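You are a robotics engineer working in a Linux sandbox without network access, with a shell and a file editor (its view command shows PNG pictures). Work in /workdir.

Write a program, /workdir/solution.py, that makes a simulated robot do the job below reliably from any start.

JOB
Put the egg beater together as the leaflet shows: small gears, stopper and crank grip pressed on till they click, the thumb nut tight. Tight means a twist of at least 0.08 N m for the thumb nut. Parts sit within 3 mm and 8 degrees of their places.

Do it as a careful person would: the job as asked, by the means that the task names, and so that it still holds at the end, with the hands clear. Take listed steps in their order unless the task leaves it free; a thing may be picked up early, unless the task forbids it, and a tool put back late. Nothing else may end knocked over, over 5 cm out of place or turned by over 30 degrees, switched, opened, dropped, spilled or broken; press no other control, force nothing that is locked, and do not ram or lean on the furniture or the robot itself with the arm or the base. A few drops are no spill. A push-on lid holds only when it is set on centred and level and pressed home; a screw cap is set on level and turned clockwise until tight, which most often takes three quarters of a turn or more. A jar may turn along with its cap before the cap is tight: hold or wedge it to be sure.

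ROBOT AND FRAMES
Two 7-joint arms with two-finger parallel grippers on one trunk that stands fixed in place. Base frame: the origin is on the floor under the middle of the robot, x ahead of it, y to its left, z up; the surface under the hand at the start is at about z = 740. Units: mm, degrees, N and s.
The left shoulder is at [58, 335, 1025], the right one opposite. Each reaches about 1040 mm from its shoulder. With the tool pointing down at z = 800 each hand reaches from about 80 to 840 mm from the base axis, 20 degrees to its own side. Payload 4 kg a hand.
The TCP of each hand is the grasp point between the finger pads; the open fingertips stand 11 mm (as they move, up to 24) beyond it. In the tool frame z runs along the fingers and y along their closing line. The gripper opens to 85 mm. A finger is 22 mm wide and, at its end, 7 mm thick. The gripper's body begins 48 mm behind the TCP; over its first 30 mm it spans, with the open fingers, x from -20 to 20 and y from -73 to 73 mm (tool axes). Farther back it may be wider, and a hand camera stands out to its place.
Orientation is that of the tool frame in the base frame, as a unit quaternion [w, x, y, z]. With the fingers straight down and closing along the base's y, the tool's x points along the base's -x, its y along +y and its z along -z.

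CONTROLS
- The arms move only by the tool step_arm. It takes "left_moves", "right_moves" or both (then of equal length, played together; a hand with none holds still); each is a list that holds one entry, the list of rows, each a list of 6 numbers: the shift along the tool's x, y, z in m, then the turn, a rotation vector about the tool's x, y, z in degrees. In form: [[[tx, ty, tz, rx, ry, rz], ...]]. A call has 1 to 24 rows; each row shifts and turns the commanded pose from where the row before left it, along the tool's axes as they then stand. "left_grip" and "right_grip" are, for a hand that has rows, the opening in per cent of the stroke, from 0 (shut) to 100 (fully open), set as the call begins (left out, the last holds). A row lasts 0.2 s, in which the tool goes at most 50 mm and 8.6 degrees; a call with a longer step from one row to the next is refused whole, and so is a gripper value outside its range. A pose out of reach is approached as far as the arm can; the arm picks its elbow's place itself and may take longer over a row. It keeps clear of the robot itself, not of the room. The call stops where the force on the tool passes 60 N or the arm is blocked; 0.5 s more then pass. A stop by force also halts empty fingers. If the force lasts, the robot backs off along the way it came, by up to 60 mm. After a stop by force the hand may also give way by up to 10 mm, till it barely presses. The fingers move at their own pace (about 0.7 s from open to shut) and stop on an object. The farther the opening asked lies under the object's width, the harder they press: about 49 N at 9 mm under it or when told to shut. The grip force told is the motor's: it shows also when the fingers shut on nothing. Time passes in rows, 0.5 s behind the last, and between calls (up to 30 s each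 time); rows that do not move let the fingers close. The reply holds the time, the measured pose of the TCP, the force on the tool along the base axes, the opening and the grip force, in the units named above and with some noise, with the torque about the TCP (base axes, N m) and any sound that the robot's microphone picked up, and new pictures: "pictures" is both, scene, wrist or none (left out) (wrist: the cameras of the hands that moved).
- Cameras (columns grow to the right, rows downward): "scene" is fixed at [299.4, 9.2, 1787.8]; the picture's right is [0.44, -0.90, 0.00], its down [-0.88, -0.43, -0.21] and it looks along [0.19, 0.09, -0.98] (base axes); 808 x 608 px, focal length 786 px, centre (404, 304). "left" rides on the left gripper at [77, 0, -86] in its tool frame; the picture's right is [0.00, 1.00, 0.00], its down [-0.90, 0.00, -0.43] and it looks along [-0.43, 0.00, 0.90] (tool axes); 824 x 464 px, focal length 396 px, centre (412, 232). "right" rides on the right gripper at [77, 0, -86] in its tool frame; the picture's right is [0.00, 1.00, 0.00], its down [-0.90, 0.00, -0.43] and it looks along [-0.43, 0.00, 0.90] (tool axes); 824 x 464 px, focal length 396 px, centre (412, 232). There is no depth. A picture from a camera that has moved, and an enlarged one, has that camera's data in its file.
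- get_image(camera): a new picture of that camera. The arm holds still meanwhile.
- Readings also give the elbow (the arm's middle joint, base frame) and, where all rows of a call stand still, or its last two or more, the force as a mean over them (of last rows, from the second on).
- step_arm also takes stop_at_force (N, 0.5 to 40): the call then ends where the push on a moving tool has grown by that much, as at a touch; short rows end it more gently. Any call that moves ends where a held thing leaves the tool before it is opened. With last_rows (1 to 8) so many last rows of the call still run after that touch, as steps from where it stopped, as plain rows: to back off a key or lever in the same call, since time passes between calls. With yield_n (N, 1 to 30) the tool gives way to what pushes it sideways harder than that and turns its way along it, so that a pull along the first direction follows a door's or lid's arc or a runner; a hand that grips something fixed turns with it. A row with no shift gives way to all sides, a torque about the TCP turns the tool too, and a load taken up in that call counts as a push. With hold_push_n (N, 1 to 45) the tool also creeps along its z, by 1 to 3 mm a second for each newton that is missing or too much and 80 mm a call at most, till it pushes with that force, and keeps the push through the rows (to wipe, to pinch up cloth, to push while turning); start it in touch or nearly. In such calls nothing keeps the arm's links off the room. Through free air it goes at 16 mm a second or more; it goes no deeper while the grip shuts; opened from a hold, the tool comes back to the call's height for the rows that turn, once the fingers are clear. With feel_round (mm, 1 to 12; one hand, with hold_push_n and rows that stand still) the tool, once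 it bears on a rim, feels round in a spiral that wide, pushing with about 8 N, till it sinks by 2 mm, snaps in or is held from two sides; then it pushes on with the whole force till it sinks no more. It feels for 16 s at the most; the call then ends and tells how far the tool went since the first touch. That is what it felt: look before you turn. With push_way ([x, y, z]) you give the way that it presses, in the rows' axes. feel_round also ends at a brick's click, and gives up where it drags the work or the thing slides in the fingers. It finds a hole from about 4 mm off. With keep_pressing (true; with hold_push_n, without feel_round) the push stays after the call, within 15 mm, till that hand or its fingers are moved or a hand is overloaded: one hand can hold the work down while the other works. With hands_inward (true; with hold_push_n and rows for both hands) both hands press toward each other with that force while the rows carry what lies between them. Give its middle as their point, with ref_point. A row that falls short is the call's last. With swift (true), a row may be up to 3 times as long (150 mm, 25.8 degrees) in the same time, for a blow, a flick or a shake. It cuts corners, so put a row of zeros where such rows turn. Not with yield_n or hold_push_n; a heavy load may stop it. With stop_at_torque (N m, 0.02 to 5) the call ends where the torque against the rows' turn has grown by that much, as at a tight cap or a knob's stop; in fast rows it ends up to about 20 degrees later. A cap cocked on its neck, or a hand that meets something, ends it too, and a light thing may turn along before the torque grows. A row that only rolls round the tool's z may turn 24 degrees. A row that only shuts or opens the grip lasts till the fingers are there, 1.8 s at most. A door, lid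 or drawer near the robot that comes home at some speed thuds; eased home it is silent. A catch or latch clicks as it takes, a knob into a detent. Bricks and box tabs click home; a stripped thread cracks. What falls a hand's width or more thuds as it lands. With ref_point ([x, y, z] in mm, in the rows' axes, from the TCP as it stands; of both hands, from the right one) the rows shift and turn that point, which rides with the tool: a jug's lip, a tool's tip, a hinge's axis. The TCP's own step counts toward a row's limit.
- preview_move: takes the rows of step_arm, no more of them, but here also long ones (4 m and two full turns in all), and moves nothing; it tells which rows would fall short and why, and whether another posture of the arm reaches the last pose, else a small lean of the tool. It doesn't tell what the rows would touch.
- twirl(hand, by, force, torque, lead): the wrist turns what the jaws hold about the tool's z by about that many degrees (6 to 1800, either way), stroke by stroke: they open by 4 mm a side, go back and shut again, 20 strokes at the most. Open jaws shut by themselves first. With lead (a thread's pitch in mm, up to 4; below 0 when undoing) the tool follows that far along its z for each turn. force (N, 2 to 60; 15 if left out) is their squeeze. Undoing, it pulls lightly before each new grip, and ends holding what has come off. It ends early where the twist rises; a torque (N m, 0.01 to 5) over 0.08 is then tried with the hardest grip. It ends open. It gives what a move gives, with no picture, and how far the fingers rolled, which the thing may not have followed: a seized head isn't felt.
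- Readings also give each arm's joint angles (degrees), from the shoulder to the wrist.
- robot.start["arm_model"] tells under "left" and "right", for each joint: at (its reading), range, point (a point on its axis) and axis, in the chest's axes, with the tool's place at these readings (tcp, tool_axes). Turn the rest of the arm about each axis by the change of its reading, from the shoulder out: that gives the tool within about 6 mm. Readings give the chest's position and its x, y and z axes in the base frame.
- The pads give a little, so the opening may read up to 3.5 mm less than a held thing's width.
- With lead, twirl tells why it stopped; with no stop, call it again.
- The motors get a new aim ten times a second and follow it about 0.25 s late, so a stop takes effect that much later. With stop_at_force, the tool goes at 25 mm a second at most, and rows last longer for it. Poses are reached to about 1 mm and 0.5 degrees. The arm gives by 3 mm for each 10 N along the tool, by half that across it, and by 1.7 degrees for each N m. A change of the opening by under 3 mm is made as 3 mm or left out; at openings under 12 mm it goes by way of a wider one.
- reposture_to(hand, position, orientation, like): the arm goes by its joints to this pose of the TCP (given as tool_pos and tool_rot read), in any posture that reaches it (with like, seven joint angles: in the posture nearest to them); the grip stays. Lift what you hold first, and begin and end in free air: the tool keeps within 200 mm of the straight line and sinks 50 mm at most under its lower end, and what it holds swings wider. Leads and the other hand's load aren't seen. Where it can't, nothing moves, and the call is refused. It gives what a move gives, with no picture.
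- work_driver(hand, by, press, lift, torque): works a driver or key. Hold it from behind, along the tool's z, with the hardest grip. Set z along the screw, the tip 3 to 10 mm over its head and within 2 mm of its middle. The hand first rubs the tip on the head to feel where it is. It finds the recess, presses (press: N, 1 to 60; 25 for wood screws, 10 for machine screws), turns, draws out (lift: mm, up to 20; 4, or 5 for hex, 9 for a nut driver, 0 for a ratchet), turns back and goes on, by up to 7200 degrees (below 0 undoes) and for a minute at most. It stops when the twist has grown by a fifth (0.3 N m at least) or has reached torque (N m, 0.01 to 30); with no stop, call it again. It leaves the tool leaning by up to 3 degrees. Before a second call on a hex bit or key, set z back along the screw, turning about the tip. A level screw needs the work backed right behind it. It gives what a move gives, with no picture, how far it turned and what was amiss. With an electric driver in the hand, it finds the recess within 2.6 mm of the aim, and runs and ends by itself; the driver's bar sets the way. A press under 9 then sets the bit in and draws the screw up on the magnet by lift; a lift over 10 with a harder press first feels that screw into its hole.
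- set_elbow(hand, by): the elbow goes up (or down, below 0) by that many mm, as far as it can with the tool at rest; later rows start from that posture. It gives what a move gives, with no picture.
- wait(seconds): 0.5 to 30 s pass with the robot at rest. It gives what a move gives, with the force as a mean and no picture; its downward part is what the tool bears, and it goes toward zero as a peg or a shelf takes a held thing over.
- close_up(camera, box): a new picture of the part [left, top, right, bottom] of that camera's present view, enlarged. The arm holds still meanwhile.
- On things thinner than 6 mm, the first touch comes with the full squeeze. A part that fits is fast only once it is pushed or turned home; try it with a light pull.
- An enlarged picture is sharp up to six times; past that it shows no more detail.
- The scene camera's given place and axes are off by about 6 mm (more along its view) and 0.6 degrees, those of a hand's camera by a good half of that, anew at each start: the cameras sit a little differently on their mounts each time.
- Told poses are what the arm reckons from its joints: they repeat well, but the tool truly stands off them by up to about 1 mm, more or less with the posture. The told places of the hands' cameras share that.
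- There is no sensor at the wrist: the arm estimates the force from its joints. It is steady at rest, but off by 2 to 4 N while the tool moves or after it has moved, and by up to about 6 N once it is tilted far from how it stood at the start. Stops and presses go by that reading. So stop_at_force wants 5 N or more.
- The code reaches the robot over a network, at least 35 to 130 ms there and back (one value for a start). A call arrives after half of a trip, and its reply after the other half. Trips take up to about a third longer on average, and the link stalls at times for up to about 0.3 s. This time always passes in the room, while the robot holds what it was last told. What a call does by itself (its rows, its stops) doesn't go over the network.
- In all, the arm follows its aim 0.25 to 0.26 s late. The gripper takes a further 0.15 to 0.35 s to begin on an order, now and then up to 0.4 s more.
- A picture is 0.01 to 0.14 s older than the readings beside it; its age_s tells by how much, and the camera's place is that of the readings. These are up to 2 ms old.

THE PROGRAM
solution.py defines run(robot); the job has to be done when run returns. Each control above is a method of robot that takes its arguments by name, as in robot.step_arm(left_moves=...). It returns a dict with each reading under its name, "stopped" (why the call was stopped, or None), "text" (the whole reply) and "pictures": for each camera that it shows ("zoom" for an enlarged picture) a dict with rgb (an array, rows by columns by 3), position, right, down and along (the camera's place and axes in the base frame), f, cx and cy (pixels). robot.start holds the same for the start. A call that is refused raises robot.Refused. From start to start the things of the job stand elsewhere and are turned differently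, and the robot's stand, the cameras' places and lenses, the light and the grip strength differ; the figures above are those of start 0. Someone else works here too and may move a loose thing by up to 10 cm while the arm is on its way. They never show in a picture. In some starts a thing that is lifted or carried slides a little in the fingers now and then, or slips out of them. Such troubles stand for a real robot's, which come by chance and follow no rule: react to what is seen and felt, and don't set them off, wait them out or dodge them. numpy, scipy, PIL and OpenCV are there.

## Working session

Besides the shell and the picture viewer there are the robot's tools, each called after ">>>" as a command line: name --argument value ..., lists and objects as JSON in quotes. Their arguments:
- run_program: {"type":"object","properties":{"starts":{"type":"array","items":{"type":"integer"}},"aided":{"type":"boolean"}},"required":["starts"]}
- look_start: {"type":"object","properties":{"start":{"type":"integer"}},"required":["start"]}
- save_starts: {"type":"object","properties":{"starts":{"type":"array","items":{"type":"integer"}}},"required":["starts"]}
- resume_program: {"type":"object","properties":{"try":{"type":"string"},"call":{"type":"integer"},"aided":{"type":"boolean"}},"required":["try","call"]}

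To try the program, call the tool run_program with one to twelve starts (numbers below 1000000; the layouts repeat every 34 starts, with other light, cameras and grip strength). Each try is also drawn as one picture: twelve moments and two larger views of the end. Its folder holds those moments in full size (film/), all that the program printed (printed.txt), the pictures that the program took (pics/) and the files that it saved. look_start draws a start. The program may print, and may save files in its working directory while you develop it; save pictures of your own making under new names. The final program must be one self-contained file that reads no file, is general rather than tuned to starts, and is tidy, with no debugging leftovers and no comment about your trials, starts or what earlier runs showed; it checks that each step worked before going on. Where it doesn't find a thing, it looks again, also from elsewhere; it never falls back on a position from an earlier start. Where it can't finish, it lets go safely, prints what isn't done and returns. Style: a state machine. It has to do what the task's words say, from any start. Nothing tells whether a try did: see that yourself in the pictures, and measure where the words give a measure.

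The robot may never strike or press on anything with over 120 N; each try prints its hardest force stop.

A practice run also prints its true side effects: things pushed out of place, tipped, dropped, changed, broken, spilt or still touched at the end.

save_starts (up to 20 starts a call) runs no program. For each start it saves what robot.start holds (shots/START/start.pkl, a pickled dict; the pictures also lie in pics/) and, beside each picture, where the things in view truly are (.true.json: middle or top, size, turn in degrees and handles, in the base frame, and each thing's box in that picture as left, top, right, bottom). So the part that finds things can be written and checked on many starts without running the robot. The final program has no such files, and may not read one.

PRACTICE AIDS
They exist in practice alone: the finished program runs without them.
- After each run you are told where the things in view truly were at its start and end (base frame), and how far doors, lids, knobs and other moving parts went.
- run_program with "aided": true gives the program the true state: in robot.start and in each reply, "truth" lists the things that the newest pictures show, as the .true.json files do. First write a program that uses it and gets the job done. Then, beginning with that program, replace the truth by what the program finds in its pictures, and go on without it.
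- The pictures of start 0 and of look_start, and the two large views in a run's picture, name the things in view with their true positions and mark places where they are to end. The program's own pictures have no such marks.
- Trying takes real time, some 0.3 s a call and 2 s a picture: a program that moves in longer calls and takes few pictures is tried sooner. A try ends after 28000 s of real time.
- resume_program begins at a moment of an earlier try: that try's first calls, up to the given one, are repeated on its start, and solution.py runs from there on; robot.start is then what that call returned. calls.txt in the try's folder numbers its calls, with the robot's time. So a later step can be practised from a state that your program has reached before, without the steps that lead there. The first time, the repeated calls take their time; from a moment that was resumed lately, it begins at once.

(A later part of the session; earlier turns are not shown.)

```bash
cd /workdir && cat src/60_arm.py src/65_finding.py src/70_views.py
```

```text
# ---------------------------------------------------------------------------
# An arm with its gripper and its camera
# ---------------------------------------------------------------------------

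STILL = [0.0] * 6
STAND_OFF = 45.0


class Trouble(Exception):
    """A move or a step did not come out as planned."""


class OutOfReach(Trouble):
    pass


def backed(tool, mm):
    return tool.shifted(-mm * tool.axis)


def sweep(start, goal, twist, count):
    """Poses on the straight way from start to goal, the tool rolling by twist on the way."""
    swing = Rotation.from_matrix(goal.R @ turn(UP, -twist) @ start.R.T).as_rotvec()
    return [start.nudged(share * np.concatenate([goal.p - start.p, swing])).spun(share * twist)
            for share in np.linspace(0.0, 1.0, count + 1)]


def twists(start, goal):
    """The rolls about the tool's axis that lead to the goal: the short way round, then the long way."""
    normal = np.cross(start.axis, goal.axis)
    swung = turn(normal, angle_between(start.axis, goal.axis)) @ start.R if normal.any() else start.R
    short = bearing((swung.T @ goal.R)[:, 0])
    return short, short - math.copysign(360.0, short)


def roof(heights):
    """The lowest concave line over evenly spaced heights."""
    line = np.array(heights, float)
    for i, j in itertools.combinations(range(len(line)), 2):
        line[i:j + 1] = np.maximum(line[i:j + 1], np.linspace(heights[i], heights[j], j - i + 1))
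    return line


def row_between(a, b):
    vector = Rotation.from_matrix(a.R.T @ b.R).as_rotvec(degrees=True)
    return [float(v) for v in (*(a.local(b.p) / 1000.0), *vector)]


class Arm:
    UPPER_ARM, FOREARM = 421.0, 314.0
    ELBOW_UP = [0, 20, 0, 80, 0, 80, 0]
    ROWS_A_CALL = 24
    TRAVEL_MARGIN = 18.0
    LOWEST_FLIGHT = MAT + 62.0

    def __init__(self, robot, side, world):
        self.robot, self.side, self.world = robot, side, world
        self.outward = 1.0 if side == "left" else -1.0
        self.shoulder = np.array(robot.start["chest position"]) + robot.start["arm_model"][side]["point"][1]
        self.home = Pose((380.0, 520.0 * self.outward, 1070.0), frame(-UP, heading(0.0)))
        self.lens = Lens()
        picture = robot.start["pictures"][side]
        self.picture_size = np.array(picture["rgb"].shape[1::-1], float)
        self.focal_length, self.picture_centre = picture["f"], np.array([picture["cx"], picture["cy"]])
        self.load = None
        self.partner = None
        self.heard_click = False
        self.read(robot.start)

    def read(self, reply):
        w, x, y, z = reply[f"{self.side}_tool_rot"]
        self.tool = Pose(reply[f"{self.side}_tool_pos"], Rotation.from_quat([x, y, z, w]).as_matrix())
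        self.gap = float(reply[f"{self.side}_finger_gap"])
        self.joints = np.array(reply[f"{self.side}_joint angles"], float)
        self.twist = float(reply[f"{self.side}_moment"][2])
        self.heard_click |= bool(re.search(r"heard:.*(snap|click)", reply.get("text", "")))
        return reply

    # Reach

    def strain(self, pose):
        """0 for a pose that is easy with the elbow up, 1 at the edge of the arm's reach."""
        out = pose.p - WRIST_TO_TCP * pose.axis - self.shoulder
        span = float(np.linalg.norm(out))
        way = out / span
        along = (self.UPPER_ARM ** 2 - self.FOREARM ** 2 + span ** 2) / (2 * span)
        elbow = along * way + math.sqrt(max(self.UPPER_ARM ** 2 - along ** 2, 0.0)) * unit(UP - way[2] * way)
        wrist_bend = angle_between(out - elbow, pose.axis)
        return max(0.0, (span - 620) / 105, (380 - span) / 100, (wrist_bend - 92) / 20, (200 - out[0]) / 100)

    def can_follow(self, poses):
        rows = [row_between(a, b) for a, b in zip([self.tool] + poses, poses)]
        try:
            reply = self.robot.preview_move(**{f"{self.side}_moves": [rows]})
        except self.robot.Refused:
            return False
        return "fall short" not in reply["text"]

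    # Moves

    def step(self, rows, **options):
        """Run rows, in as many calls as they need; stop at the first call that is stopped."""
        if "opening" in options:
            options[f"{self.side}_grip"] = float(np.clip(100.0 * options.pop("opening") / STROKE, 0.0, 100.0))
        for first in range(0, len(rows), self.ROWS_A_CALL):
            batch = {f"{self.side}_moves": [rows[first:first + self.ROWS_A_CALL]]}
            reply = self.read(self.robot.step_arm(**batch, **options))
            if reply["stopped"]:
                break
        return reply

    def follow(self, poses, stride=45.0, **options):
        """Go straight from pose to pose, pausing at sharp corners."""
        rows, last, way = [], self.tool, None
        for pose in poses:
            if pose.distance(last) > 5.0:
                if way is not None and angle_between(way, pose.p - last.p) > 45:
                    rows.append(STILL)
                way = pose.p - last.p
            count = max(1, math.ceil(max(pose.distance(last) / stride, pose.angle(last) / 8.4)))
            stops = [last.towards(pose, k / count) for k in range(count + 1)]
            rows += [row_between(a, b) for a, b in zip(stops, stops[1:])]
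            last = pose
        return self.step(rows, **options)

    def go(self, poses, stride=45.0, **options):
        """Follow poses through free air, and make sure of arriving."""
        for path in (poses, poses[-1:]):
            stopped = self.follow(path, stride, **options)["stopped"]
            if stopped:
                raise Trouble(f"the {self.side} arm was {stopped}")
            if self.tool.distance(poses[-1]) < 6.0 and self.tool.angle(poses[-1]) < 4.0:
                return
            if self.tool.distance(poses[-1]) > 25.0 or self.tool.angle(poses[-1]) > 10.0:
                break
        raise OutOfReach(f"the {self.side} arm fell short")

    def settle(self, goal):
        """Take out what is left of the way to a pose."""
        for _ in range(3):
            if self.tool.distance(goal) > 0.3 or self.tool.angle(goal) > 0.3:
                self.go([goal], 10.0)

    def touch(self, goal, stride, force):
        """Go slowly towards a pose till something pushes back; tell whether it did."""
        return bool(self.follow([goal], stride, stop_at_force=force)["stopped"])

    def bear_down(self, rows, force, **options):
        """Run rows while the tool pushes straight down."""
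        return self.step(rows, hold_push_n=force, push_way=(self.tool.R.T @ -UP).tolist(), **options)

    def set_gap(self, opening):
        self.step([STILL], opening=opening)

    def withdraw(self):
        self.follow([backed(self.tool, STAND_OFF)], 10.0)

    def skin(self):
        """Points all over the gripper and what it holds."""
        skin = gripper_skin(round(self.gap))
        return skin if self.load is None else np.vstack([skin, self.load.hull])

    def route(self, start, goal, twist, skin):
        """Corners of a way that rises as far as it must to clear what lies between."""
        count = int(np.clip(max(goal.distance(start) / 35, abs(twist) / 20, goal.angle(start) / 20), 2, 16))
        poses = sweep(start, goal, twist, count)
        rises = np.array([max(0.0, self.LOWEST_FLIGHT - pose.apply(skin)[:, 2].min()) for pose in poses])
        blocked = np.arange(count + 1)
        while len(blocked) and rises.max() < 320:
            room = self.world.clearance([poses[k].raised(rises[k]) for k in blocked], skin)
            blocked = blocked[room < self.TRAVEL_MARGIN]
            rises[blocked] += 12.0
        padded = np.pad(rises, 1)
        rises = roof(np.maximum(rises, 0.6 * np.maximum(padded[:-2], padded[2:])))
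        return [pose.raised(rise) for pose, rise in zip(poses, rises)] + [goal]

    def find_route(self, goal, onward, skin):
        spare_roll = [goal.spun(12.0), goal.spun(-12.0)] if onward else []
        for twist in twists(self.tool, goal):
            path = self.route(self.tool, goal, twist, skin)
            if self.can_follow(path + spare_roll + list(onward)):
                return path
        return None

    def travel(self, goal, onward=(), opening=None):
        """Go to a pose in free air, in a posture from which the onward poses are in reach too."""
        self.partner.go_home()
        skin, options = self.skin(), {}
        if opening is not None:
            skin, options = np.vstack([skin, gripper_skin(round(opening))]), {"opening": opening}
        path = self.find_route(goal, onward, skin)
        if path is None:
            self.go_home(tidy=True)
            path = self.find_route(goal, onward, skin)
        if path is None:
            raise OutOfReach(f"the {self.side} arm finds no way")
        self.go(path, 45.0 if self.load is None else 32.0, **options)

    def go_home(self, tidy=False):
        """Leave the work free, and straighten out a posture that has drifted."""
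        if self.tool.distance(self.home) > 10.0 or self.tool.angle(self.home) > 5.0:
            path = self.find_route(self.home, (), self.skin())
            if path is None:
                self.follow([self.tool.raised(max(self.home.p[2] - self.tool.p[2], 1.0))])
            else:
                self.go(path)
        if tidy or self.tool.distance(self.home) > 10.0 or np.abs(self.joints[[2, 4]]).max() > 45.0:
            x, y, z, w = Rotation.from_matrix(self.home.R).as_quat().tolist()
            try:
                self.read(self.robot.reposture_to(hand=self.side, position=self.home.p.tolist(),
                                                  orientation=[w, x, y, z], like=self.ELBOW_UP))
            except self.robot.Refused as refusal:
                raise OutOfReach(f"the {self.side} arm cannot get home") from refusal

    # Pictures

    def look(self, point=None, radius=None):
        """A picture from the hand's camera: all of it, or enlarged round a point."""
        if point is None:
            picture = self.robot.get_image(camera=self.side)["pictures"][self.side]
        else:
            picture = self.robot.close_up(camera=self.side, box=self.box_round(point, radius))["pictures"]["zoom"]
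        return View(picture, self.lens, self.tool, self.gap)

    def box_round(self, point, radius):
        size = self.picture_size
        q = (self.tool @ CAMERA_IN_TOOL @ self.lens.mount).local(point)
        scale = self.focal_length / max(q[2], 20.0)
        half = size / 2 * np.clip(2 * radius * scale / size[1], 1 / 6, 1.0)
        middle = np.clip(self.picture_centre + scale * q[:2], half, size - half)
        return [int(round(v)) for v in (*(middle - half), *(middle + half))]


# ---------------------------------------------------------------------------
# Finding things in pictures
# ---------------------------------------------------------------------------

MAT_TINT = np.array([-0.20, -0.14])
SURE, PLAIN, LIKELY = 0.88, 0.5, 0.3


def has_colour(tints, colour):
    depth = np.hypot(tints[..., 0], tints[..., 1])
    hue = np.degrees(np.arctan2(tints[..., 1], tints[..., 0]))
    if colour == "red":
        return (depth > 0.2) & (hue > -30) & (hue < 33)
    if colour == "yellow":
        return (depth > 0.6) & (hue > 66) & (hue < 110)
    if colour == "wood":
        return (depth > 0.15) & (depth < 0.85) & (hue > 33) & (hue < 105)
    return depth < 0.17


def learn_cast(views, mat):
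    """Set a camera's grey point from the mat, whose own tint is known."""
    patch = mat.pose.apply(level_shifts(160, 355, 10) + UP * MAT_THICKNESS)
    views[0].lens.cast = np.median(np.vstack([view.sample(view.raw_tints, patch) for view in views]), axis=0) - MAT_TINT


def colour_share(thing, views):
    """In the view that suits it best, how much of a thing shows in its own colour."""
    shares = [0.0]
    for view in views:
        tints = view.sample(view.raw_tints, thing.pose.apply(thing.shape.core)) - view.lens.cast
        if len(tints) > 10:
            shares.append(float(has_colour(tints, thing.kind.colour).mean()))
    return max(shares)


def find_large(kind, poses, shifts, views):
    """A large thing that stands level, and how well the pictures bear it out."""
    results = []
    for pose in scan(kind.shape, poses, shifts, views, 6.0, 5):
        for turned in (pose, pose.spun(180)) if kind is DECK else (pose,):
            results.append(fit(kind.shape, turned, views, 13.0, LEVEL, tolerance=2.5))
    pose, merit = max(results, key=lambda result: result[1])
    return Thing(kind, pose), merit


def resting(shape, R, middle, floor):
    """The pose with that rotation whose middle is over a point and whose lowest point is on a floor."""
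    p = np.array(middle, float) - R @ shape.middle
    p[2] = floor - (shape.hull @ R[2]).min()
    return Pose(p, R)


@functools.lru_cache(maxsize=None)
def attitudes(kind, tilts=None):
    """The ways that a part may lie: at some tilts, or at any."""
    period = kind.shape.spin_period
    spins = np.arange(0.0, period, 6.0 if tilts else 10.0) if period else (0.0,)
    steepest = {DECK: 40, WHEEL: 40, GEAR: 90, COLLAR: 90}.get(kind, 180)
    step = 8.0 if tilts else 15.0 if kind is WHISK else 18.0
    result = []
    for tilt in tilts or np.arange(0.0, steepest + 1, step):
        count = max(1, round(360 * math.sin(math.radians(tilt)) / step))
        result += [turn(heading(360 * k / count), tilt) @ turn(UP, spin) for k in range(count) for spin in spins]
    return result


def best_views(views, point, world, skip=()):
    """The views that show a point, the plainest first."""
    marks = point + ring(10.0, 0.0, 6)
    rated = []
    for view in views:
        shown = (view.frames(marks, 8.0) & ~view.fingers_hide(marks)).mean()
        if shown > 0.8:
            shown *= world.in_sight(marks, view.camera.p, skip)
            rated.append((shown * view.f / np.linalg.norm(view.camera.p - point), view))
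    rated.sort(key=lambda item: -item[0])
    return [view for worth, view in rated if worth > 0.4 * rated[0][0]]


def recognise(kind, near, spread, views, world, skip=()):
    """A part of this kind within spread of a place, whichever way it lies, and how well it fits.

    skip holds the part as it was thought to lie, if it has been seen before.
    """
    shape = kind.shape
    views = best_views(views, near, world, skip)[:4]
    if not views:
        return None, 0.0
    screens = world.screens(near, skip)
    slack = 0.1 * shape.radius ** 0.85 + 0.5 / float(views[0].scale(near))
    floors = world.floors_near(near)
    floors += [z for z in (thing.hull[:, 2].min() for thing in skip) if np.abs(np.subtract(floors, z)).min() > 3.0]
    grid = level_shifts(spread, spread, slack)
    shifts = np.vstack([grid + UP * (floor - floors[0]) for floor in floors])

    def rated(pose, merit):
        thing = Thing(kind, pose)
        merit *= min(1.0, 0.2 + colour_share(thing, views))
        return thing, merit * math.exp(-(max(0.0, world.hovering(thing, skip) - 3.0) / 8.0) ** 2)

    def candidates(tilts, keep):
        poses = [resting(shape, R, near, floors[0]) for R in attitudes(kind, tilts)]
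        return scan(shape, poses, shifts, views[:2], slack, keep, screens)

    usual = [rated(*fit(shape, pose, views, 2.2 * slack, LEVEL, screens)) for pose in candidates(kind.rests, 4)]
    others = [rated(*fit(shape, pose, views, 2.2 * slack, FREE, screens)) for pose in candidates(None, 6)]
    usual, other = (max(results, key=lambda result: result[1]) for results in (usual, others))
    results = [rated(*fit_closely(shape, thing.pose, views, 2.0 * slack, FREE, screens)) for thing, _ in (usual, other)]
    thing, merit = max(results, key=lambda result: result[1])
    if thing.pose.tilt < 4.0 and 0 in kind.rests:
        thing.pose = fit(shape, Pose(thing.pose.p, frame(UP, thing.pose.R[:, 0])), views, 1.0, UPRIGHT, screens)[0]
    return thing, merit


def colour_spots(kind, views, world):
    """Places where the pictures show a patch of a part's colour, and of about its size, that is not explained."""
    area, lift = 2.0 * kind.shape.radius ** 2, min(0.45 * kind.shape.radius, 22.0)
    covered = any(deck.built_in for deck in world.all(DECK))
    places = []
    for view in views:
        known = [piece for thing in world.things if thing.kind not in (MAT_KIND, TUB) for piece in thing.pieces]
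        mask = has_colour(view.tints, kind.colour) & ~view.fingers & ~view.cover(known, 2)
        mask = cv2.morphologyEx(mask.astype(np.uint8), cv2.MORPH_OPEN, disc(2))
        _, _, stats, centres = cv2.connectedComponentsWithStats(mask)
        for size, centre in zip(stats[1:, cv2.CC_STAT_AREA], centres[1:]):
            low, high = (view.on_level(centre, z + lift) for z in (MAT, MAT + DECK_OVER_TUB))
            place = high if covered and world.shelf(high) else low
            share = size / float(view.scale(place)) ** 2 / area
            if 0.05 < share < 5.0 and world.in_work_area(place):
                places.append((math.exp(-abs(math.log(share / 0.7))), place))
    spots = []
    for worth, place in sorted(places, key=lambda item: -item[0]):
        spot = next((spot for spot in spots if np.linalg.norm(spot[1] - place) < 0.9 * kind.shape.radius), None)
        if spot is None:
            spots.append([worth, place])
        else:
            spot[0] += worth
    return [place for _, place in sorted(spots, key=lambda spot: -spot[0])]


def outline_spots(kind, views, world, count):
    """Places where the pictures show the outline of a grey part standing upright."""
    mat = world.the(MAT_KIND)
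    places = mat.pose.apply(level_shifts(*WORK_AREA, 2.5) + UP * (MAT_THICKNESS - 2.0))
    places = places[world.distances(places + 8.0 * UP, ground=False) > 8.0]
    for deck in world.all(DECK):
        places = np.vstack([places, deck.pose.apply(level_shifts(87, 60, 2.5))])
    return [pose.apply(kind.shape.middle) for pose in
            scan(kind.shape, [Pose(mat.pose.p)], places - mat.pose.p, views, 2.5, count)]


def find_parts(kind, wanted, views, world, phantoms=()):
    """Look all over the work area for loose parts of a kind, but not where phantoms were; each with its merit."""
    spots = colour_spots(kind, views, world)[:wanted + 4 + len(phantoms)]
    if kind.colour == "grey":
        spots = outline_spots(kind, views, world, 4 + len(phantoms)) + spots[:3]
    found = []
    for spot in spots:
        if any(merit > SURE and np.linalg.norm(thing.middle - spot) < kind.shape.radius for thing, merit in found):
            continue
        thing, merit = recognise(kind, spot, 0.45 * kind.shape.radius + 5.0, views, world)
        if merit < LIKELY or any(world.overlap(thing, other) for other in (*phantoms, *world.all(kind))):
            continue
        if not any(world.overlap(thing, other) for other, m in found if m >= merit):
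            found = [(other, m) for other, m in found if not world.overlap(thing, other)] + [(thing, merit)]
        if sum(merit > SURE for _, merit in found) >= wanted:
            break
    return sorted(found, key=lambda item: -item[1])[:wanted]


# ---------------------------------------------------------------------------
# Choosing where to look from
# ---------------------------------------------------------------------------

def slanted(slant, azimuth):
    """The unit vector that leans so many degrees from the vertical towards an azimuth."""
    return math.cos(math.radians(slant)) * UP + math.sin(math.radians(slant)) * heading(azimuth)


SIGHT_LINES = [UP] + [slanted(slant, azimuth) for slant in (15, 30, 45) for azimuth in range(0, 360, 30)]


def move_to_view(arm, point, distance, cost, thing=None):
    """Put the camera where it faces a point from that distance; cost rates a camera's pose."""
    world, choices = arm.world, []
    marks = point[None] if thing is None else (thing.hull[::max(1, len(thing.hull) // 12)] + point) / 2
    for back in SIGHT_LINES:
        hidden = 1.0 - world.in_sight(marks, point + distance * back, (thing,))
        for roll in range(0, 360, 30):
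            camera = Pose(point + distance * back, frame(-back, heading(roll)))
            tool = camera @ CAMERA_IN_TOOL.inverse()
            strain = arm.strain(tool)
            if strain < 0.95:
                effort = strain + angle_between(tool.axis, -UP) / 90 + tool.angle(arm.tool) / 200
                choices.append((cost(camera) + 6.0 * hidden + effort, tool))
    tries = 0
    for _, tool in sorted(choices, key=lambda choice: choice[0]):
        if world.clearance([tool], gripper_skin(round(STROKE)))[0] > Arm.TRAVEL_MARGIN:
            try:
                return arm.travel(tool, opening=STROKE if arm.load is None else None)
            except OutOfReach:
                tries += 1
                if tries == 3:
                    break
    raise OutOfReach(f"the {arm.side} camera cannot be brought over that place")


def overhead(camera):
    """Straight down, with the picture's top away from the robot."""
    return angle_between(camera.axis, -UP) / 12 + angle_between(camera.R[:, 0], heading(-90)) / 25


def towards(back, roll):
    """A cost that asks for a view from one direction, with the picture's right along a heading."""
    return lambda camera: angle_between(-camera.axis, back) / 10 + angle_between(camera.R[:, 0], heading(roll)) / 25


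def apart_from(views):
    """A cost that asks for a steep view well apart from some others."""
    def cost(camera):
        nearest = min((angle_between(camera.axis, view.camera.axis) for view in views), default=90.0)
        return max(0.0, 42.0 - nearest) / 6 + abs(angle_between(camera.axis, -UP) - 25.0) / 30
    return cost
```

```bash
cd /workdir && cat src/72_lookout.py src/75_planning.py src/80_steps.py
```

```text
# ---------------------------------------------------------------------------
# Keeping the world up to date with the hands' cameras
# ---------------------------------------------------------------------------

class Lookout:
    FIRST_LOOKS = ((570, 150), (570, -120), (420, 0), (680, 0))
    SWEEP = ((-120, 170), (-20, 370), (140, 150))
    SWEEP_OFFSETS = ((0, 0), (90, -90), (-70, 80), (60, 110))
    SWEEP_DISTANCE = 420.0
    CALIBRATION_LOOKS = ((0, 0, -90, 300), (30, 180, -90, 240), (30, 90, -30, 220), (0, 0, 0, 260),
                         (30, 180, 60, 220), (30, 270, -150, 260), (15, 0, -120, 200))

    def __init__(self, world, arms):
        self.world, self.arms = world, arms
        self.views = []
        self.sweeps = 0

    def arms_for(self, point):
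        """The arms, the one on the point's side first."""
        return sorted(self.arms, key=lambda arm: np.linalg.norm(arm.shoulder - point))

    def look_down(self, arm, point):
        move_to_view(arm, point, self.SWEEP_DISTANCE, overhead)
        self.views.append(arm.look())

    def find_mat(self):
        for x, y in self.FIRST_LOOKS:
            self.look_down(self.arms[0], np.array([x, y, MAT]))
            if len(self.views) > 1:
                poses = [Pose((520, -30, TABLE)).spun(a) for a in range(-10, 11, 2)]
                mat, merit = find_large(MAT_KIND, poses, level_shifts(180, 240, 8), self.views)
                if merit > LIKELY:
                    self.world.things.append(mat)
                    return
        raise Trouble("the mat is not to be seen")

    def sweep(self):
        """Look down on all of the work area, each time from other places."""
        mat = self.world.the(MAT_KIND)
        ahead, aside = self.SWEEP_OFFSETS[self.sweeps % len(self.SWEEP_OFFSETS)]
        self.sweeps += 1
        for arm in self.arms:
            for x, y in self.SWEEP:
                with contextlib.suppress(OutOfReach):
                    self.look_down(arm, mat.pose.apply((x + ahead, (y + aside) * arm.outward, MAT_THICKNESS)))
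            own = [view for view in self.views if view.lens is arm.lens]
            if own:
                learn_cast(own, mat)

    def find_anew(self, kind, poses, shifts, least=PLAIN):
        """Search the pictures for a large thing; what was known of it stands if it doesn't show."""
        found, merit = find_large(kind, poses, shifts, self.views)
        if merit > least and self.world.the(kind):
            self.world.the(kind).pose = found.pose
        elif merit > least:
            self.world.things.append(found)

    def find_furnishings(self):
        """Find the large things that are not built in, and the mat anew now that its ends have been seen."""
        mat = self.world.the(MAT_KIND)
        self.find_anew(MAT_KIND, [mat.pose], level_shifts(16, 160, 4), LIKELY)
        self.find_anew(LEAFLET, [(mat.pose @ Pose((240, 0, 0))).spun(a) for a in range(-14, 15, 2)],
                       level_shifts(56, 220, 7), LIKELY)
        for kind, height in ((STAND, MAT_THICKNESS), (DECK, MAT_THICKNESS + 11.0), (TUB, MAT_THICKNESS)):
            if not any(thing.built_in for thing in self.world.all(kind)):
                self.find_anew(kind, [mat.pose.raised(height).spun(a) for a in range(0, 180, 6)],
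                               level_shifts(240, 400, 8))

    def survey(self):
        """Take the first look at the table."""
        self.world.things, self.views = [], []
        self.find_mat()
        for _ in self.SWEEP_OFFSETS:
            self.sweep()
            self.find_furnishings()
            if all(self.world.the(kind) for kind in (LEAFLET, STAND, DECK, TUB)):
                return
        if not (self.world.the(TUB) and (self.world.the(DECK) or self.world.the(STAND))):
            raise Trouble("the tub or the deck is not to be seen")

    def look_afresh(self):
        """Sweep the table again, and forget where the loose parts were."""
        self.views = []
        self.sweep()
        self.world.things = [thing for thing in self.world.things if thing.built_in or not thing.kind.holds]

    def calibrate(self, arm):
        """Learn how the arm's camera sits, from the deck or the stand."""
        targets = self.world.all(DECK) + self.world.all(STAND)
        for target in sorted(targets, key=lambda thing: np.linalg.norm(thing.pose.p - arm.shoulder)):
            views = []
            for slant, azimuth, roll, distance in self.CALIBRATION_LOOKS:
                with contextlib.suppress(OutOfReach):
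                    move_to_view(arm, target.middle, distance, towards(slanted(slant, azimuth), roll), target)
                    views.append(arm.look())
            if len(views) > 4:
                pose, merit = calibrate(target.shape, target.pose, views)
                if merit > 0.7:
                    target.pose = pose
                    return
                arm.lens.mount = Pose()
        raise Trouble(f"the {arm.side} camera could not be calibrated")

    def missing(self):
        """The kinds of loose part that are not all known, and how many of each."""
        counts = [(kind, count - len(self.world.all(kind))) for kind, count in LOOSE_PARTS]
        return [(kind, count) for kind, count in counts if count > 0]

    def take_stock(self):
        """Find all loose parts; look closely at doubtful ones, and again from elsewhere for missing ones."""
        phantoms = []
        self.find_furnishings()
        for sweep in range(len(self.SWEEP_OFFSETS) - 1):
            if sweep:
                self.sweep()
            doubtful = []
            for kind, count in self.missing():
                found = find_parts(kind, count, self.views, self.world, [p for p in phantoms if p.kind is kind])
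                self.world.things += [thing for thing, _ in found]
                doubtful += [thing for thing, merit in found if merit < 0.8]
            for thing in doubtful:
                if not self.inspect(thing, 15.0):
                    self.world.things.remove(thing)
                    phantoms.append(thing)
            if not self.missing():
                return

    def views_round(self, thing, spread=None, distance=175.0):
        """Pictures of a thing from two sides; with a spread, enlarged to that much round it."""
        views, point, size = [], thing.middle, thing.shape.radius
        for arm in self.arms_for(point):
            with contextlib.suppress(OutOfReach):
                while len(views) < 2:
                    move_to_view(arm, point, distance + size, apart_from(views), thing)
                    views.append(arm.look() if spread is None else arm.look(point, size + spread))
        if not views:
            raise OutOfReach(f"no camera can be brought to the {thing.kind.name}")
        return views

    def inspect(self, thing, spread):
        """Find out just how a loose part lies; tell whether it is there."""
        views = self.views_round(thing, spread)
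        if thing.kind is DECK:
            pose, merit = fit_closely(thing.shape, thing.pose, views, 6.0, UPRIGHT, tries=3)
            if merit > 0.75:
                thing.pose = pose
                return True
        found, merit = recognise(thing.kind, thing.middle, spread, views, self.world, (thing,))
        if merit > PLAIN:
            thing.pose = found.pose
        return merit > PLAIN


# ---------------------------------------------------------------------------
# Choosing how to take a part and set it down
# ---------------------------------------------------------------------------

SPINS = np.arange(0, 360, 15)
PLAY = 10.0


def exit_shifts(way):
    return [way * mm for mm in (5, 12, 25, STAND_OFF)] + [way * STAND_OFF + UP * mm for mm in (20, 45, 70)]


class Grasp:
    """A way of holding a part. The tool leans about its closing line, and the pads' leading corner goes to a depth.

    A shallow grasp keeps the pads within the part's girth, so that they clear the top that it lies on.
    """

    def __init__(self, kind, hold, lean, depth, shallow):
        self.hold, self.lean = hold, lean
        self.skin = gripper_skin(hold.width, PLAY)
        tip, side = fingertip(hold.width), 1.0 if lean <= 0 else -1.0
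        aside = float(np.interp(abs(lean), (0, 20, 45, 70), (11, 5, 0, -5)))
        if shallow:
            aside = max(aside, PAD_WIDTH * math.cos(math.radians(lean)) - hold.width / 2 + 1.5)
        R = turn((0, 1, 0), lean) @ FINGERS_DOWN
        corner = R @ (side * PAD_WIDTH / 2, 0.0, tip)
        flip = turn((1, 0, 0), 180 if hold.from_below else 0)
        tool = Pose(UP * depth + flip @ (np.array([-side * aside, 0.0, 0.0]) - corner), flip @ R)
        self.tools = [Pose(R=turn(UP, spin)) @ tool for spin in SPINS]

        across, _, along = tool.local(UP * np.linspace(*hold.span, 12)[:, None]).T
        bite = float(np.minimum(PAD_WIDTH / 2 - np.abs(across), tip - along).max())
        self.cost = hold.penalty + abs(lean) / 30 + 0.3 * max(0.0, 6.0 - bite) + 0.1 * shallow + 0.1 * (lean < 0)

        skin = gripper_skin(hold.width + 3, PLAY - 3)
        tools = self.tools if kind.shape.spin_period == 360 else self.tools[:1]
        gaps = [min(kind.shape.distance(backed(t, mm).apply(skin)).min() for mm in (0, 15)) for t in tools]
        self.usable = np.resize(np.array(gaps) > 1.0, len(SPINS)) & (bite > 2.2)


@functools.lru_cache(maxsize=None)
def grasps(kind):
    """Every grasp of a part, the plainest first."""
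    result = [Grasp(kind, hold, lean, depth, shallow)
              for hold in kind.holds for lean in range(-hold.steepest, hold.steepest + 1, 10)
              for depth in hold.depths for shallow in {False, abs(lean) >= 20 and 20 < hold.width < 32}]
    return sorted((grasp for grasp in result if grasp.usable.any()), key=lambda grasp: grasp.cost)


def rate_tools(arm, tools, skin, skip, rise=0.0):
    """What it costs to bring the tool to each of some poses and away again; inf where it can't be done."""
    costs = np.full(len(tools), np.inf)
    strains = np.array([arm.strain(tool) if tool.axis[2] < -0.25 else np.inf for tool in tools])
    for k in np.flatnonzero(strains < 1.0):
        strains[k] = max(strains[k], arm.strain(backed(tools[k], STAND_OFF)), arm.strain(tools[k].raised(rise)))
    able = np.flatnonzero(strains < 1.0)
    able = able[arm.world.clearance([tools[k] for k in able], skin, skip) > 0.4]
    way_in = ((0, 6), (15, 2), (30, 0), (STAND_OFF, 0), (STAND_OFF, 30))
    near = [backed(tools[k], back).raised(up) for k in able for back, up in way_in]
    for k, room in zip(able, arm.world.clearance(near, skin, skip).reshape(-1, len(way_in)).min(axis=1)):
        if room > 1.0:
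            costs[k] = (1.5 * strains[k] ** 2 + (angle_between(tools[k].axis, -UP) / 45) ** 2
                        + 0.3 * max(0.0, 7.0 - room) + 0.1 * arm.world.trespass(tools[k].apply(skin), tools[k].p))
    return costs


@dataclass
class Plan:
    """One arm takes a part with a grasp, moves it out along a way, and sets it down at a goal."""
    cost: float
    arm: Arm
    grasp: Grasp
    tool: Pose
    way_out: np.ndarray
    goal: Pose


class Planner:
    """Plans for one part as it lies."""

    def __init__(self, thing, arms, banned=()):
        self.thing, self.arms, self.banned = thing, arms, banned
        self.world = arms[0].world
        hull = thing.hull
        self.pose = thing.pose.raised(float(np.clip((self.world.floor(hull) - hull[:, 2]).max(), 0.0, 2.0)))
        self.pick_costs, self.ways_out = {}, {}

    def picks(self, arm, grasp):
        if (arm, grasp) not in self.pick_costs:
            tools = [self.pose @ tool for tool in grasp.tools]
            costs = np.where(grasp.usable, rate_tools(arm, tools, grasp.skin, (self.thing,), 80.0), np.inf)
            for k, tool in enumerate(tools):
                costs[k] += 2.0 * sum(arm is other and tool.angle(pose) < 25 for other, pose in self.banned)
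            self.pick_costs[arm, grasp] = costs
        return self.pick_costs[arm, grasp]

    def exits(self):
        """The ways along which the part itself can come free."""
        def room(shifts):
            poses = [self.pose.shifted(shift) for shift in shifts]
            return self.world.clearance(poses, self.thing.shape.hull, (self.thing,)).min()
        least = min(room([np.zeros(3)]), 0.0) - 1.0
        ways = [UP] + [slanted(slant, azimuth) for slant in (30, 60, 85) for azimuth in range(0, 360, 45)]
        return [way for way in ways if room(exit_shifts(way)) > least]

    def way_out(self, grasp, k):
        """The steepest exit that the gripper can follow too, or None."""
        if (grasp, k) not in self.ways_out:
            tool = self.pose @ grasp.tools[k]
            self.ways_out[grasp, k] = next(
                (way for way in self.exits if self.world.clearance(
                    [tool.shifted(shift) for shift in exit_shifts(way)], grasp.skin, (self.thing,)).min() > 0.5), None)
        return self.ways_out[grasp, k]

    def to(self, goal, period, rise, limit=np.inf):
        """The cheapest plan that brings the part to a goal, spun by any multiple of period."""
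        best = None
        allowed = (SPINS[None] - SPINS[:, None]) % period == 0
        for grasp, arm in itertools.product(grasps(self.thing.kind), self.arms):
            if grasp.cost >= limit:
                break
            picks = self.picks(arm, grasp)
            if grasp.cost + picks.min() >= limit:
                continue
            places = rate_tools(arm, [goal @ tool for tool in grasp.tools], grasp.skin, (self.thing,), rise)
            totals = np.where(allowed, grasp.cost + picks[:, None] + places[None], np.inf)
            for k in np.argsort(totals.min(axis=1)):
                j = int(totals[k].argmin())
                if totals[k, j] >= limit:
                    break
                way = self.way_out(grasp, k)
                cost = np.inf if way is None else totals[k, j] + angle_between(way, UP) / 60
                if cost < limit:
                    limit = cost
                    best = Plan(cost, arm, grasp, grasp.tools[k], way, goal.spun(SPINS[j] - SPINS[k]))
        return best

    def by_way_of_mat(self, goal, period, rise, limit=np.inf):
        """The first half of the cheapest plan that lays the part on the mat and takes it anew."""
        best, kind, world = None, self.thing.kind, self.world
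        for spot in free_spots(world, self.thing, (self.thing.pose.p + goal.p) / 2, kind.shape.radius + 10.0):
            for rest in rests_at(kind, spot):
                first = self.to(rest, 15, 40.0, limit)
                if first is not None:
                    with world.supposing(self.thing, first.goal):
                        second = Planner(self.thing, self.arms).to(goal, period, rise, limit - first.cost)
                    if second is not None:
                        best, limit = first, first.cost + second.cost
            if best is not None:
                break
        return best


def rests_at(kind, spot):
    """The ways that a part may be laid on a spot of the mat, but for its spin."""
    return [resting(kind.shape, turn(heading(azimuth), tilt), spot, MAT)
            for tilt in kind.rests for azimuth in (range(0, 360, 45) if tilt else (0,))]


def free_spots(world, thing, near, least_room):
    """A few roomy places on the mat, well apart, those that are handy for both arms first."""
    places = world.the(MAT_KIND).pose.apply(level_shifts(130, 320, 15) + UP * MAT_THICKNESS)
    room = np.full(len(places), 120.0)
    for other in world.things:
        if other is not thing and other.kind is not MAT_KIND:
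            room = np.minimum(room, other.shape.distance(other.pose.local(places + 10 * UP)))
    worth = room - 0.15 * np.linalg.norm(places - near, axis=1) - 0.15 * np.linalg.norm(places - (520, 0, MAT), axis=1)
    worth[room < least_room] = -np.inf
    spots = []
    while len(spots) < 4 and np.isfinite(worth.max()):
        spots.append(places[worth.argmax()])
        worth[np.linalg.norm(places - spots[-1], axis=1) < 110] = -np.inf
    return spots


def plan_laying_down(arm, grasp):
    """Where on the mat a held part is best laid: in a way that it rests, or failing that as it hangs."""
    world, load = arm.world, arm.load
    spots = free_spots(world, load, arm.tool.p, 0.6 * load.shape.radius)
    if not spots:
        raise Trouble("there is no room on the mat")
    for spot in spots:
        rests = [rest.spun(spin) for rest in rests_at(load.kind, spot) for spin in SPINS]
        costs = rate_tools(arm, [rest @ load.pose.inverse() for rest in rests], grasp.skin, (), 40.0)
        costs[world.clearance([rest.raised(4.0) for rest in rests], load.shape.hull) < 3.5] = np.inf
        if np.isfinite(costs.min()):
            return rests[int(costs.argmin())]
    return resting(load.shape, (arm.tool @ load.pose).R, spots[0], MAT)


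def plan_presses(arms, part):
    """Arms and tool poses whose shut fingertips meet the middle of a part's top, the best first."""
    top, options = part.pose.apply(UP * part.shape.hull[:, 2].max()), []
    for lean, arm in itertools.product(range(-30, 31, 10), arms):
        R = turn((0, 1, 0), lean) @ FINGERS_DOWN
        tip = (-np.sign(lean) * PAD_WIDTH / 2, 0.0, fingertip(0.0))
        tools = [Pose(top).spun(spin) @ Pose(-R @ tip, R) for spin in SPINS]
        costs = rate_tools(arm, tools, gripper_skin(0), (part,), 25.0)
        options += [(cost + abs(lean) / 10 + tool.angle(arm.tool) / 180 + tool.distance(arm.tool) / 600, arm, tool)
                    for cost, tool in zip(costs, tools) if np.isfinite(cost)]
    return [option[1:] for option in sorted(options, key=lambda option: option[0])]


def plan_strokes(arms, nut, stroke):
    """Arms and grasps from which the nut can be turned clockwise by a stroke, the best first."""
    options, count = [], 1 + stroke // (SPINS[1] - SPINS[0])
    for lean, arm in itertools.product(range(-30, 31, 10), arms):
        grasp = Grasp(NUT, NUT.holds[0], lean, 3.0, False)
        tools = [Pose(nut.pose.p) @ tool for tool in grasp.tools]
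        costs = rate_tools(arm, tools, grasp.skin, (nut,), 10.0)
        for k, tool in enumerate(tools):
            cost = np.take(costs, k - np.arange(count), mode="wrap").max()
            if np.isfinite(cost):
                options.append((cost + abs(lean) / 10 + tool.angle(arm.tool) / 900, arm, grasp.tools[k]))
    return [option[1:] for option in sorted(options, key=lambda option: option[0])]


# ---------------------------------------------------------------------------
# The leaflet's steps
# ---------------------------------------------------------------------------

@dataclass(eq=False)
class Step:
    """A part and its seat, which is a point of the part that an earlier step has put on.

    Heights count from the seat: the part first passes its host at entry, must find its way in at mouth, and comes
    to rest at rest. It is spun against the deck by spin and any multiple of period, and is loose sideways by play.
    """
    name: str
    kind: Kind
    host: "Step" = None
    seat: tuple = (0, 0, 0)
    entry: float = 0.0
    mouth: float = 0.0
    rest: float = 0.0
    play: float = 0.0
    spin: float = 0.0
    period: int = 15
    fastening: str = ""

    part: Thing = None
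    done: bool = False
    fastened: bool = False
    fastenings_tried: int = 0
    setbacks: int = 0
    grasps_tried: list = field(default_factory=list)

    @property
    def catch(self):
        """Below this height the part has found its way in."""
        return max(self.rest + 1.3, self.mouth - 2.5)


def leaflet_steps():
    tub = Step("tub", TUB, done=True)
    deck = Step("deck on the tub", DECK, tub, (0, 0, DECK_OVER_TUB), 7.0, 6.0, play=2.0, period=180)
    whisks = [Step(f"{which} whisk in its hole", WHISK, deck, (x, 0, 0), 62.0, 5.0)
              for which, x in (("first", WHISK_X), ("second", -WHISK_X))]
    gears = [Step(f"{which} small gear pressed on", GEAR, whisk, (0, 0, 4), 12.0, 12.0,
                  spin=15.0, period=30, fastening="press") for which, whisk in zip(("first", "second"), whisks)]
    stopper = Step("stopper pressed in", STOPPER, deck, (*FILLER, -5), 5.0, 5.0, fastening="press")
    wheel = Step("crank wheel on the post", WHEEL, deck, (0, 0, 4), 37.7, 27.7, period=360)
    collar = Step("collar on the post", COLLAR, deck, (0, 0, 23.4), 18.3, 8.3)
    nut = Step("thumb nut tight", NUT, deck, (0, 0, 32), 9.7, 9.7, rest=7.1, fastening="screw")
    grip = Step("crank grip pressed on", GRIP, wheel, (CRANK_LENGTH, 0, 18), 14.9, 14.9, fastening="press")
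    return [tub, deck, *whisks, *gears, stopper, wheel, collar, nut, grip]


class Work:
    """The steps, and where what they have built stands."""

    def __init__(self, world, lookout):
        self.world, self.lookout = world, lookout
        self.steps = leaflet_steps()

    @property
    def base(self):
        """The top of the work: the deck once it is on, and the tub before."""
        tub, deck = self.steps[:2]
        return deck.part if deck.done else tub.part

    def seat(self, step, like=None):
        """Where a step's part belongs; with like, spun as near to that pose as it may be."""
        seat = Pose(step.host.part.pose.apply(step.seat), self.base.pose.spun(step.spin).R)
        if like is None:
            return seat
        turned = bearing((seat.R.T @ like.R)[:, 0])
        return seat.spun(turned - wrap(turned, step.period) * bool(step.kind.shape.spin_period))

    def offset(self, step):
        """How far a step's part is beside its seat, and how far above it."""
        x, y, z = step.part.pose.p - self.seat(step).p
        return math.hypot(x, y), z

    def has_caught(self, step):
        """Whether a step's part stands upright on the way down to its seat."""
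        aside, height = self.offset(step)
        return aside < 2.4 + 1.5 * step.play and -3.0 < height < step.catch + 0.7 and step.part.pose.tilt < 7.0

    def is_home(self, step):
        steepest = min(5.0, math.degrees(2.5 / step.kind.shape.radius))
        return self.has_caught(step) and self.offset(step)[1] < 2.2 and step.part.pose.tilt < steepest

    def build_in(self, step):
        pose = step.part.pose
        step.part.pose = Pose((*pose.p[:2], self.seat(step).p[2]), frame(UP, pose.R[:, 0]))
        step.done = step.part.built_in = step.host.part.built_in = True

    def screens(self, but, also=None):
        things = [step.part for step in self.steps[1:] if step.done] + [also]
        return [(thing.shape, thing.pose) for thing in things if thing not in (but, None)]

    def move(self, pose, rider=None):
        """Take it that the base is at a pose, with all that is built and a part that sits on it."""
        change = pose @ self.base.pose.inverse()
        for thing in [step.part for step in self.steps if step.done] + [rider] * (rider is not None):
            thing.pose = change @ thing.pose

    def track(self, views, rider=None, held=None):
        """Follow the deck as it is nudged about; tell whether the pictures show it."""
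        deck, height = self.base, MAT + DECK_OVER_TUB
        if deck.kind is not DECK:
            return True
        start, screens = deck.pose.raised(height - deck.pose.p[2]), self.screens(deck, rider or held)
        pose, merit = fit_closely(deck.shape, start, views, 5.0, UPRIGHT, screens, 4)
        if abs(pose.p[2] - height) > 2.0:
            pose, merit = fit_closely(deck.shape, start, views, 5.0, LEVEL, screens, 4)
        if merit > PLAIN:
            self.move(pose, rider)
        return merit > PLAIN

    def find(self, rider=None):
        """Look for the deck from farther off, as it has been moved."""
        deck = self.base
        if deck.kind is DECK:
            views = self.lookout.views_round(deck, distance=230.0)
            poses = [deck.pose.spun(a) for a in range(-60, 61, 3)]
            plate, merit = find_large(PLATE, poses, level_shifts(130, 130, 6), views)
            if merit > PLAIN:
                self.move(plate.pose, rider)
            if not self.track(views, rider):
                raise Trouble("the deck is not to be seen level on the tub")
```

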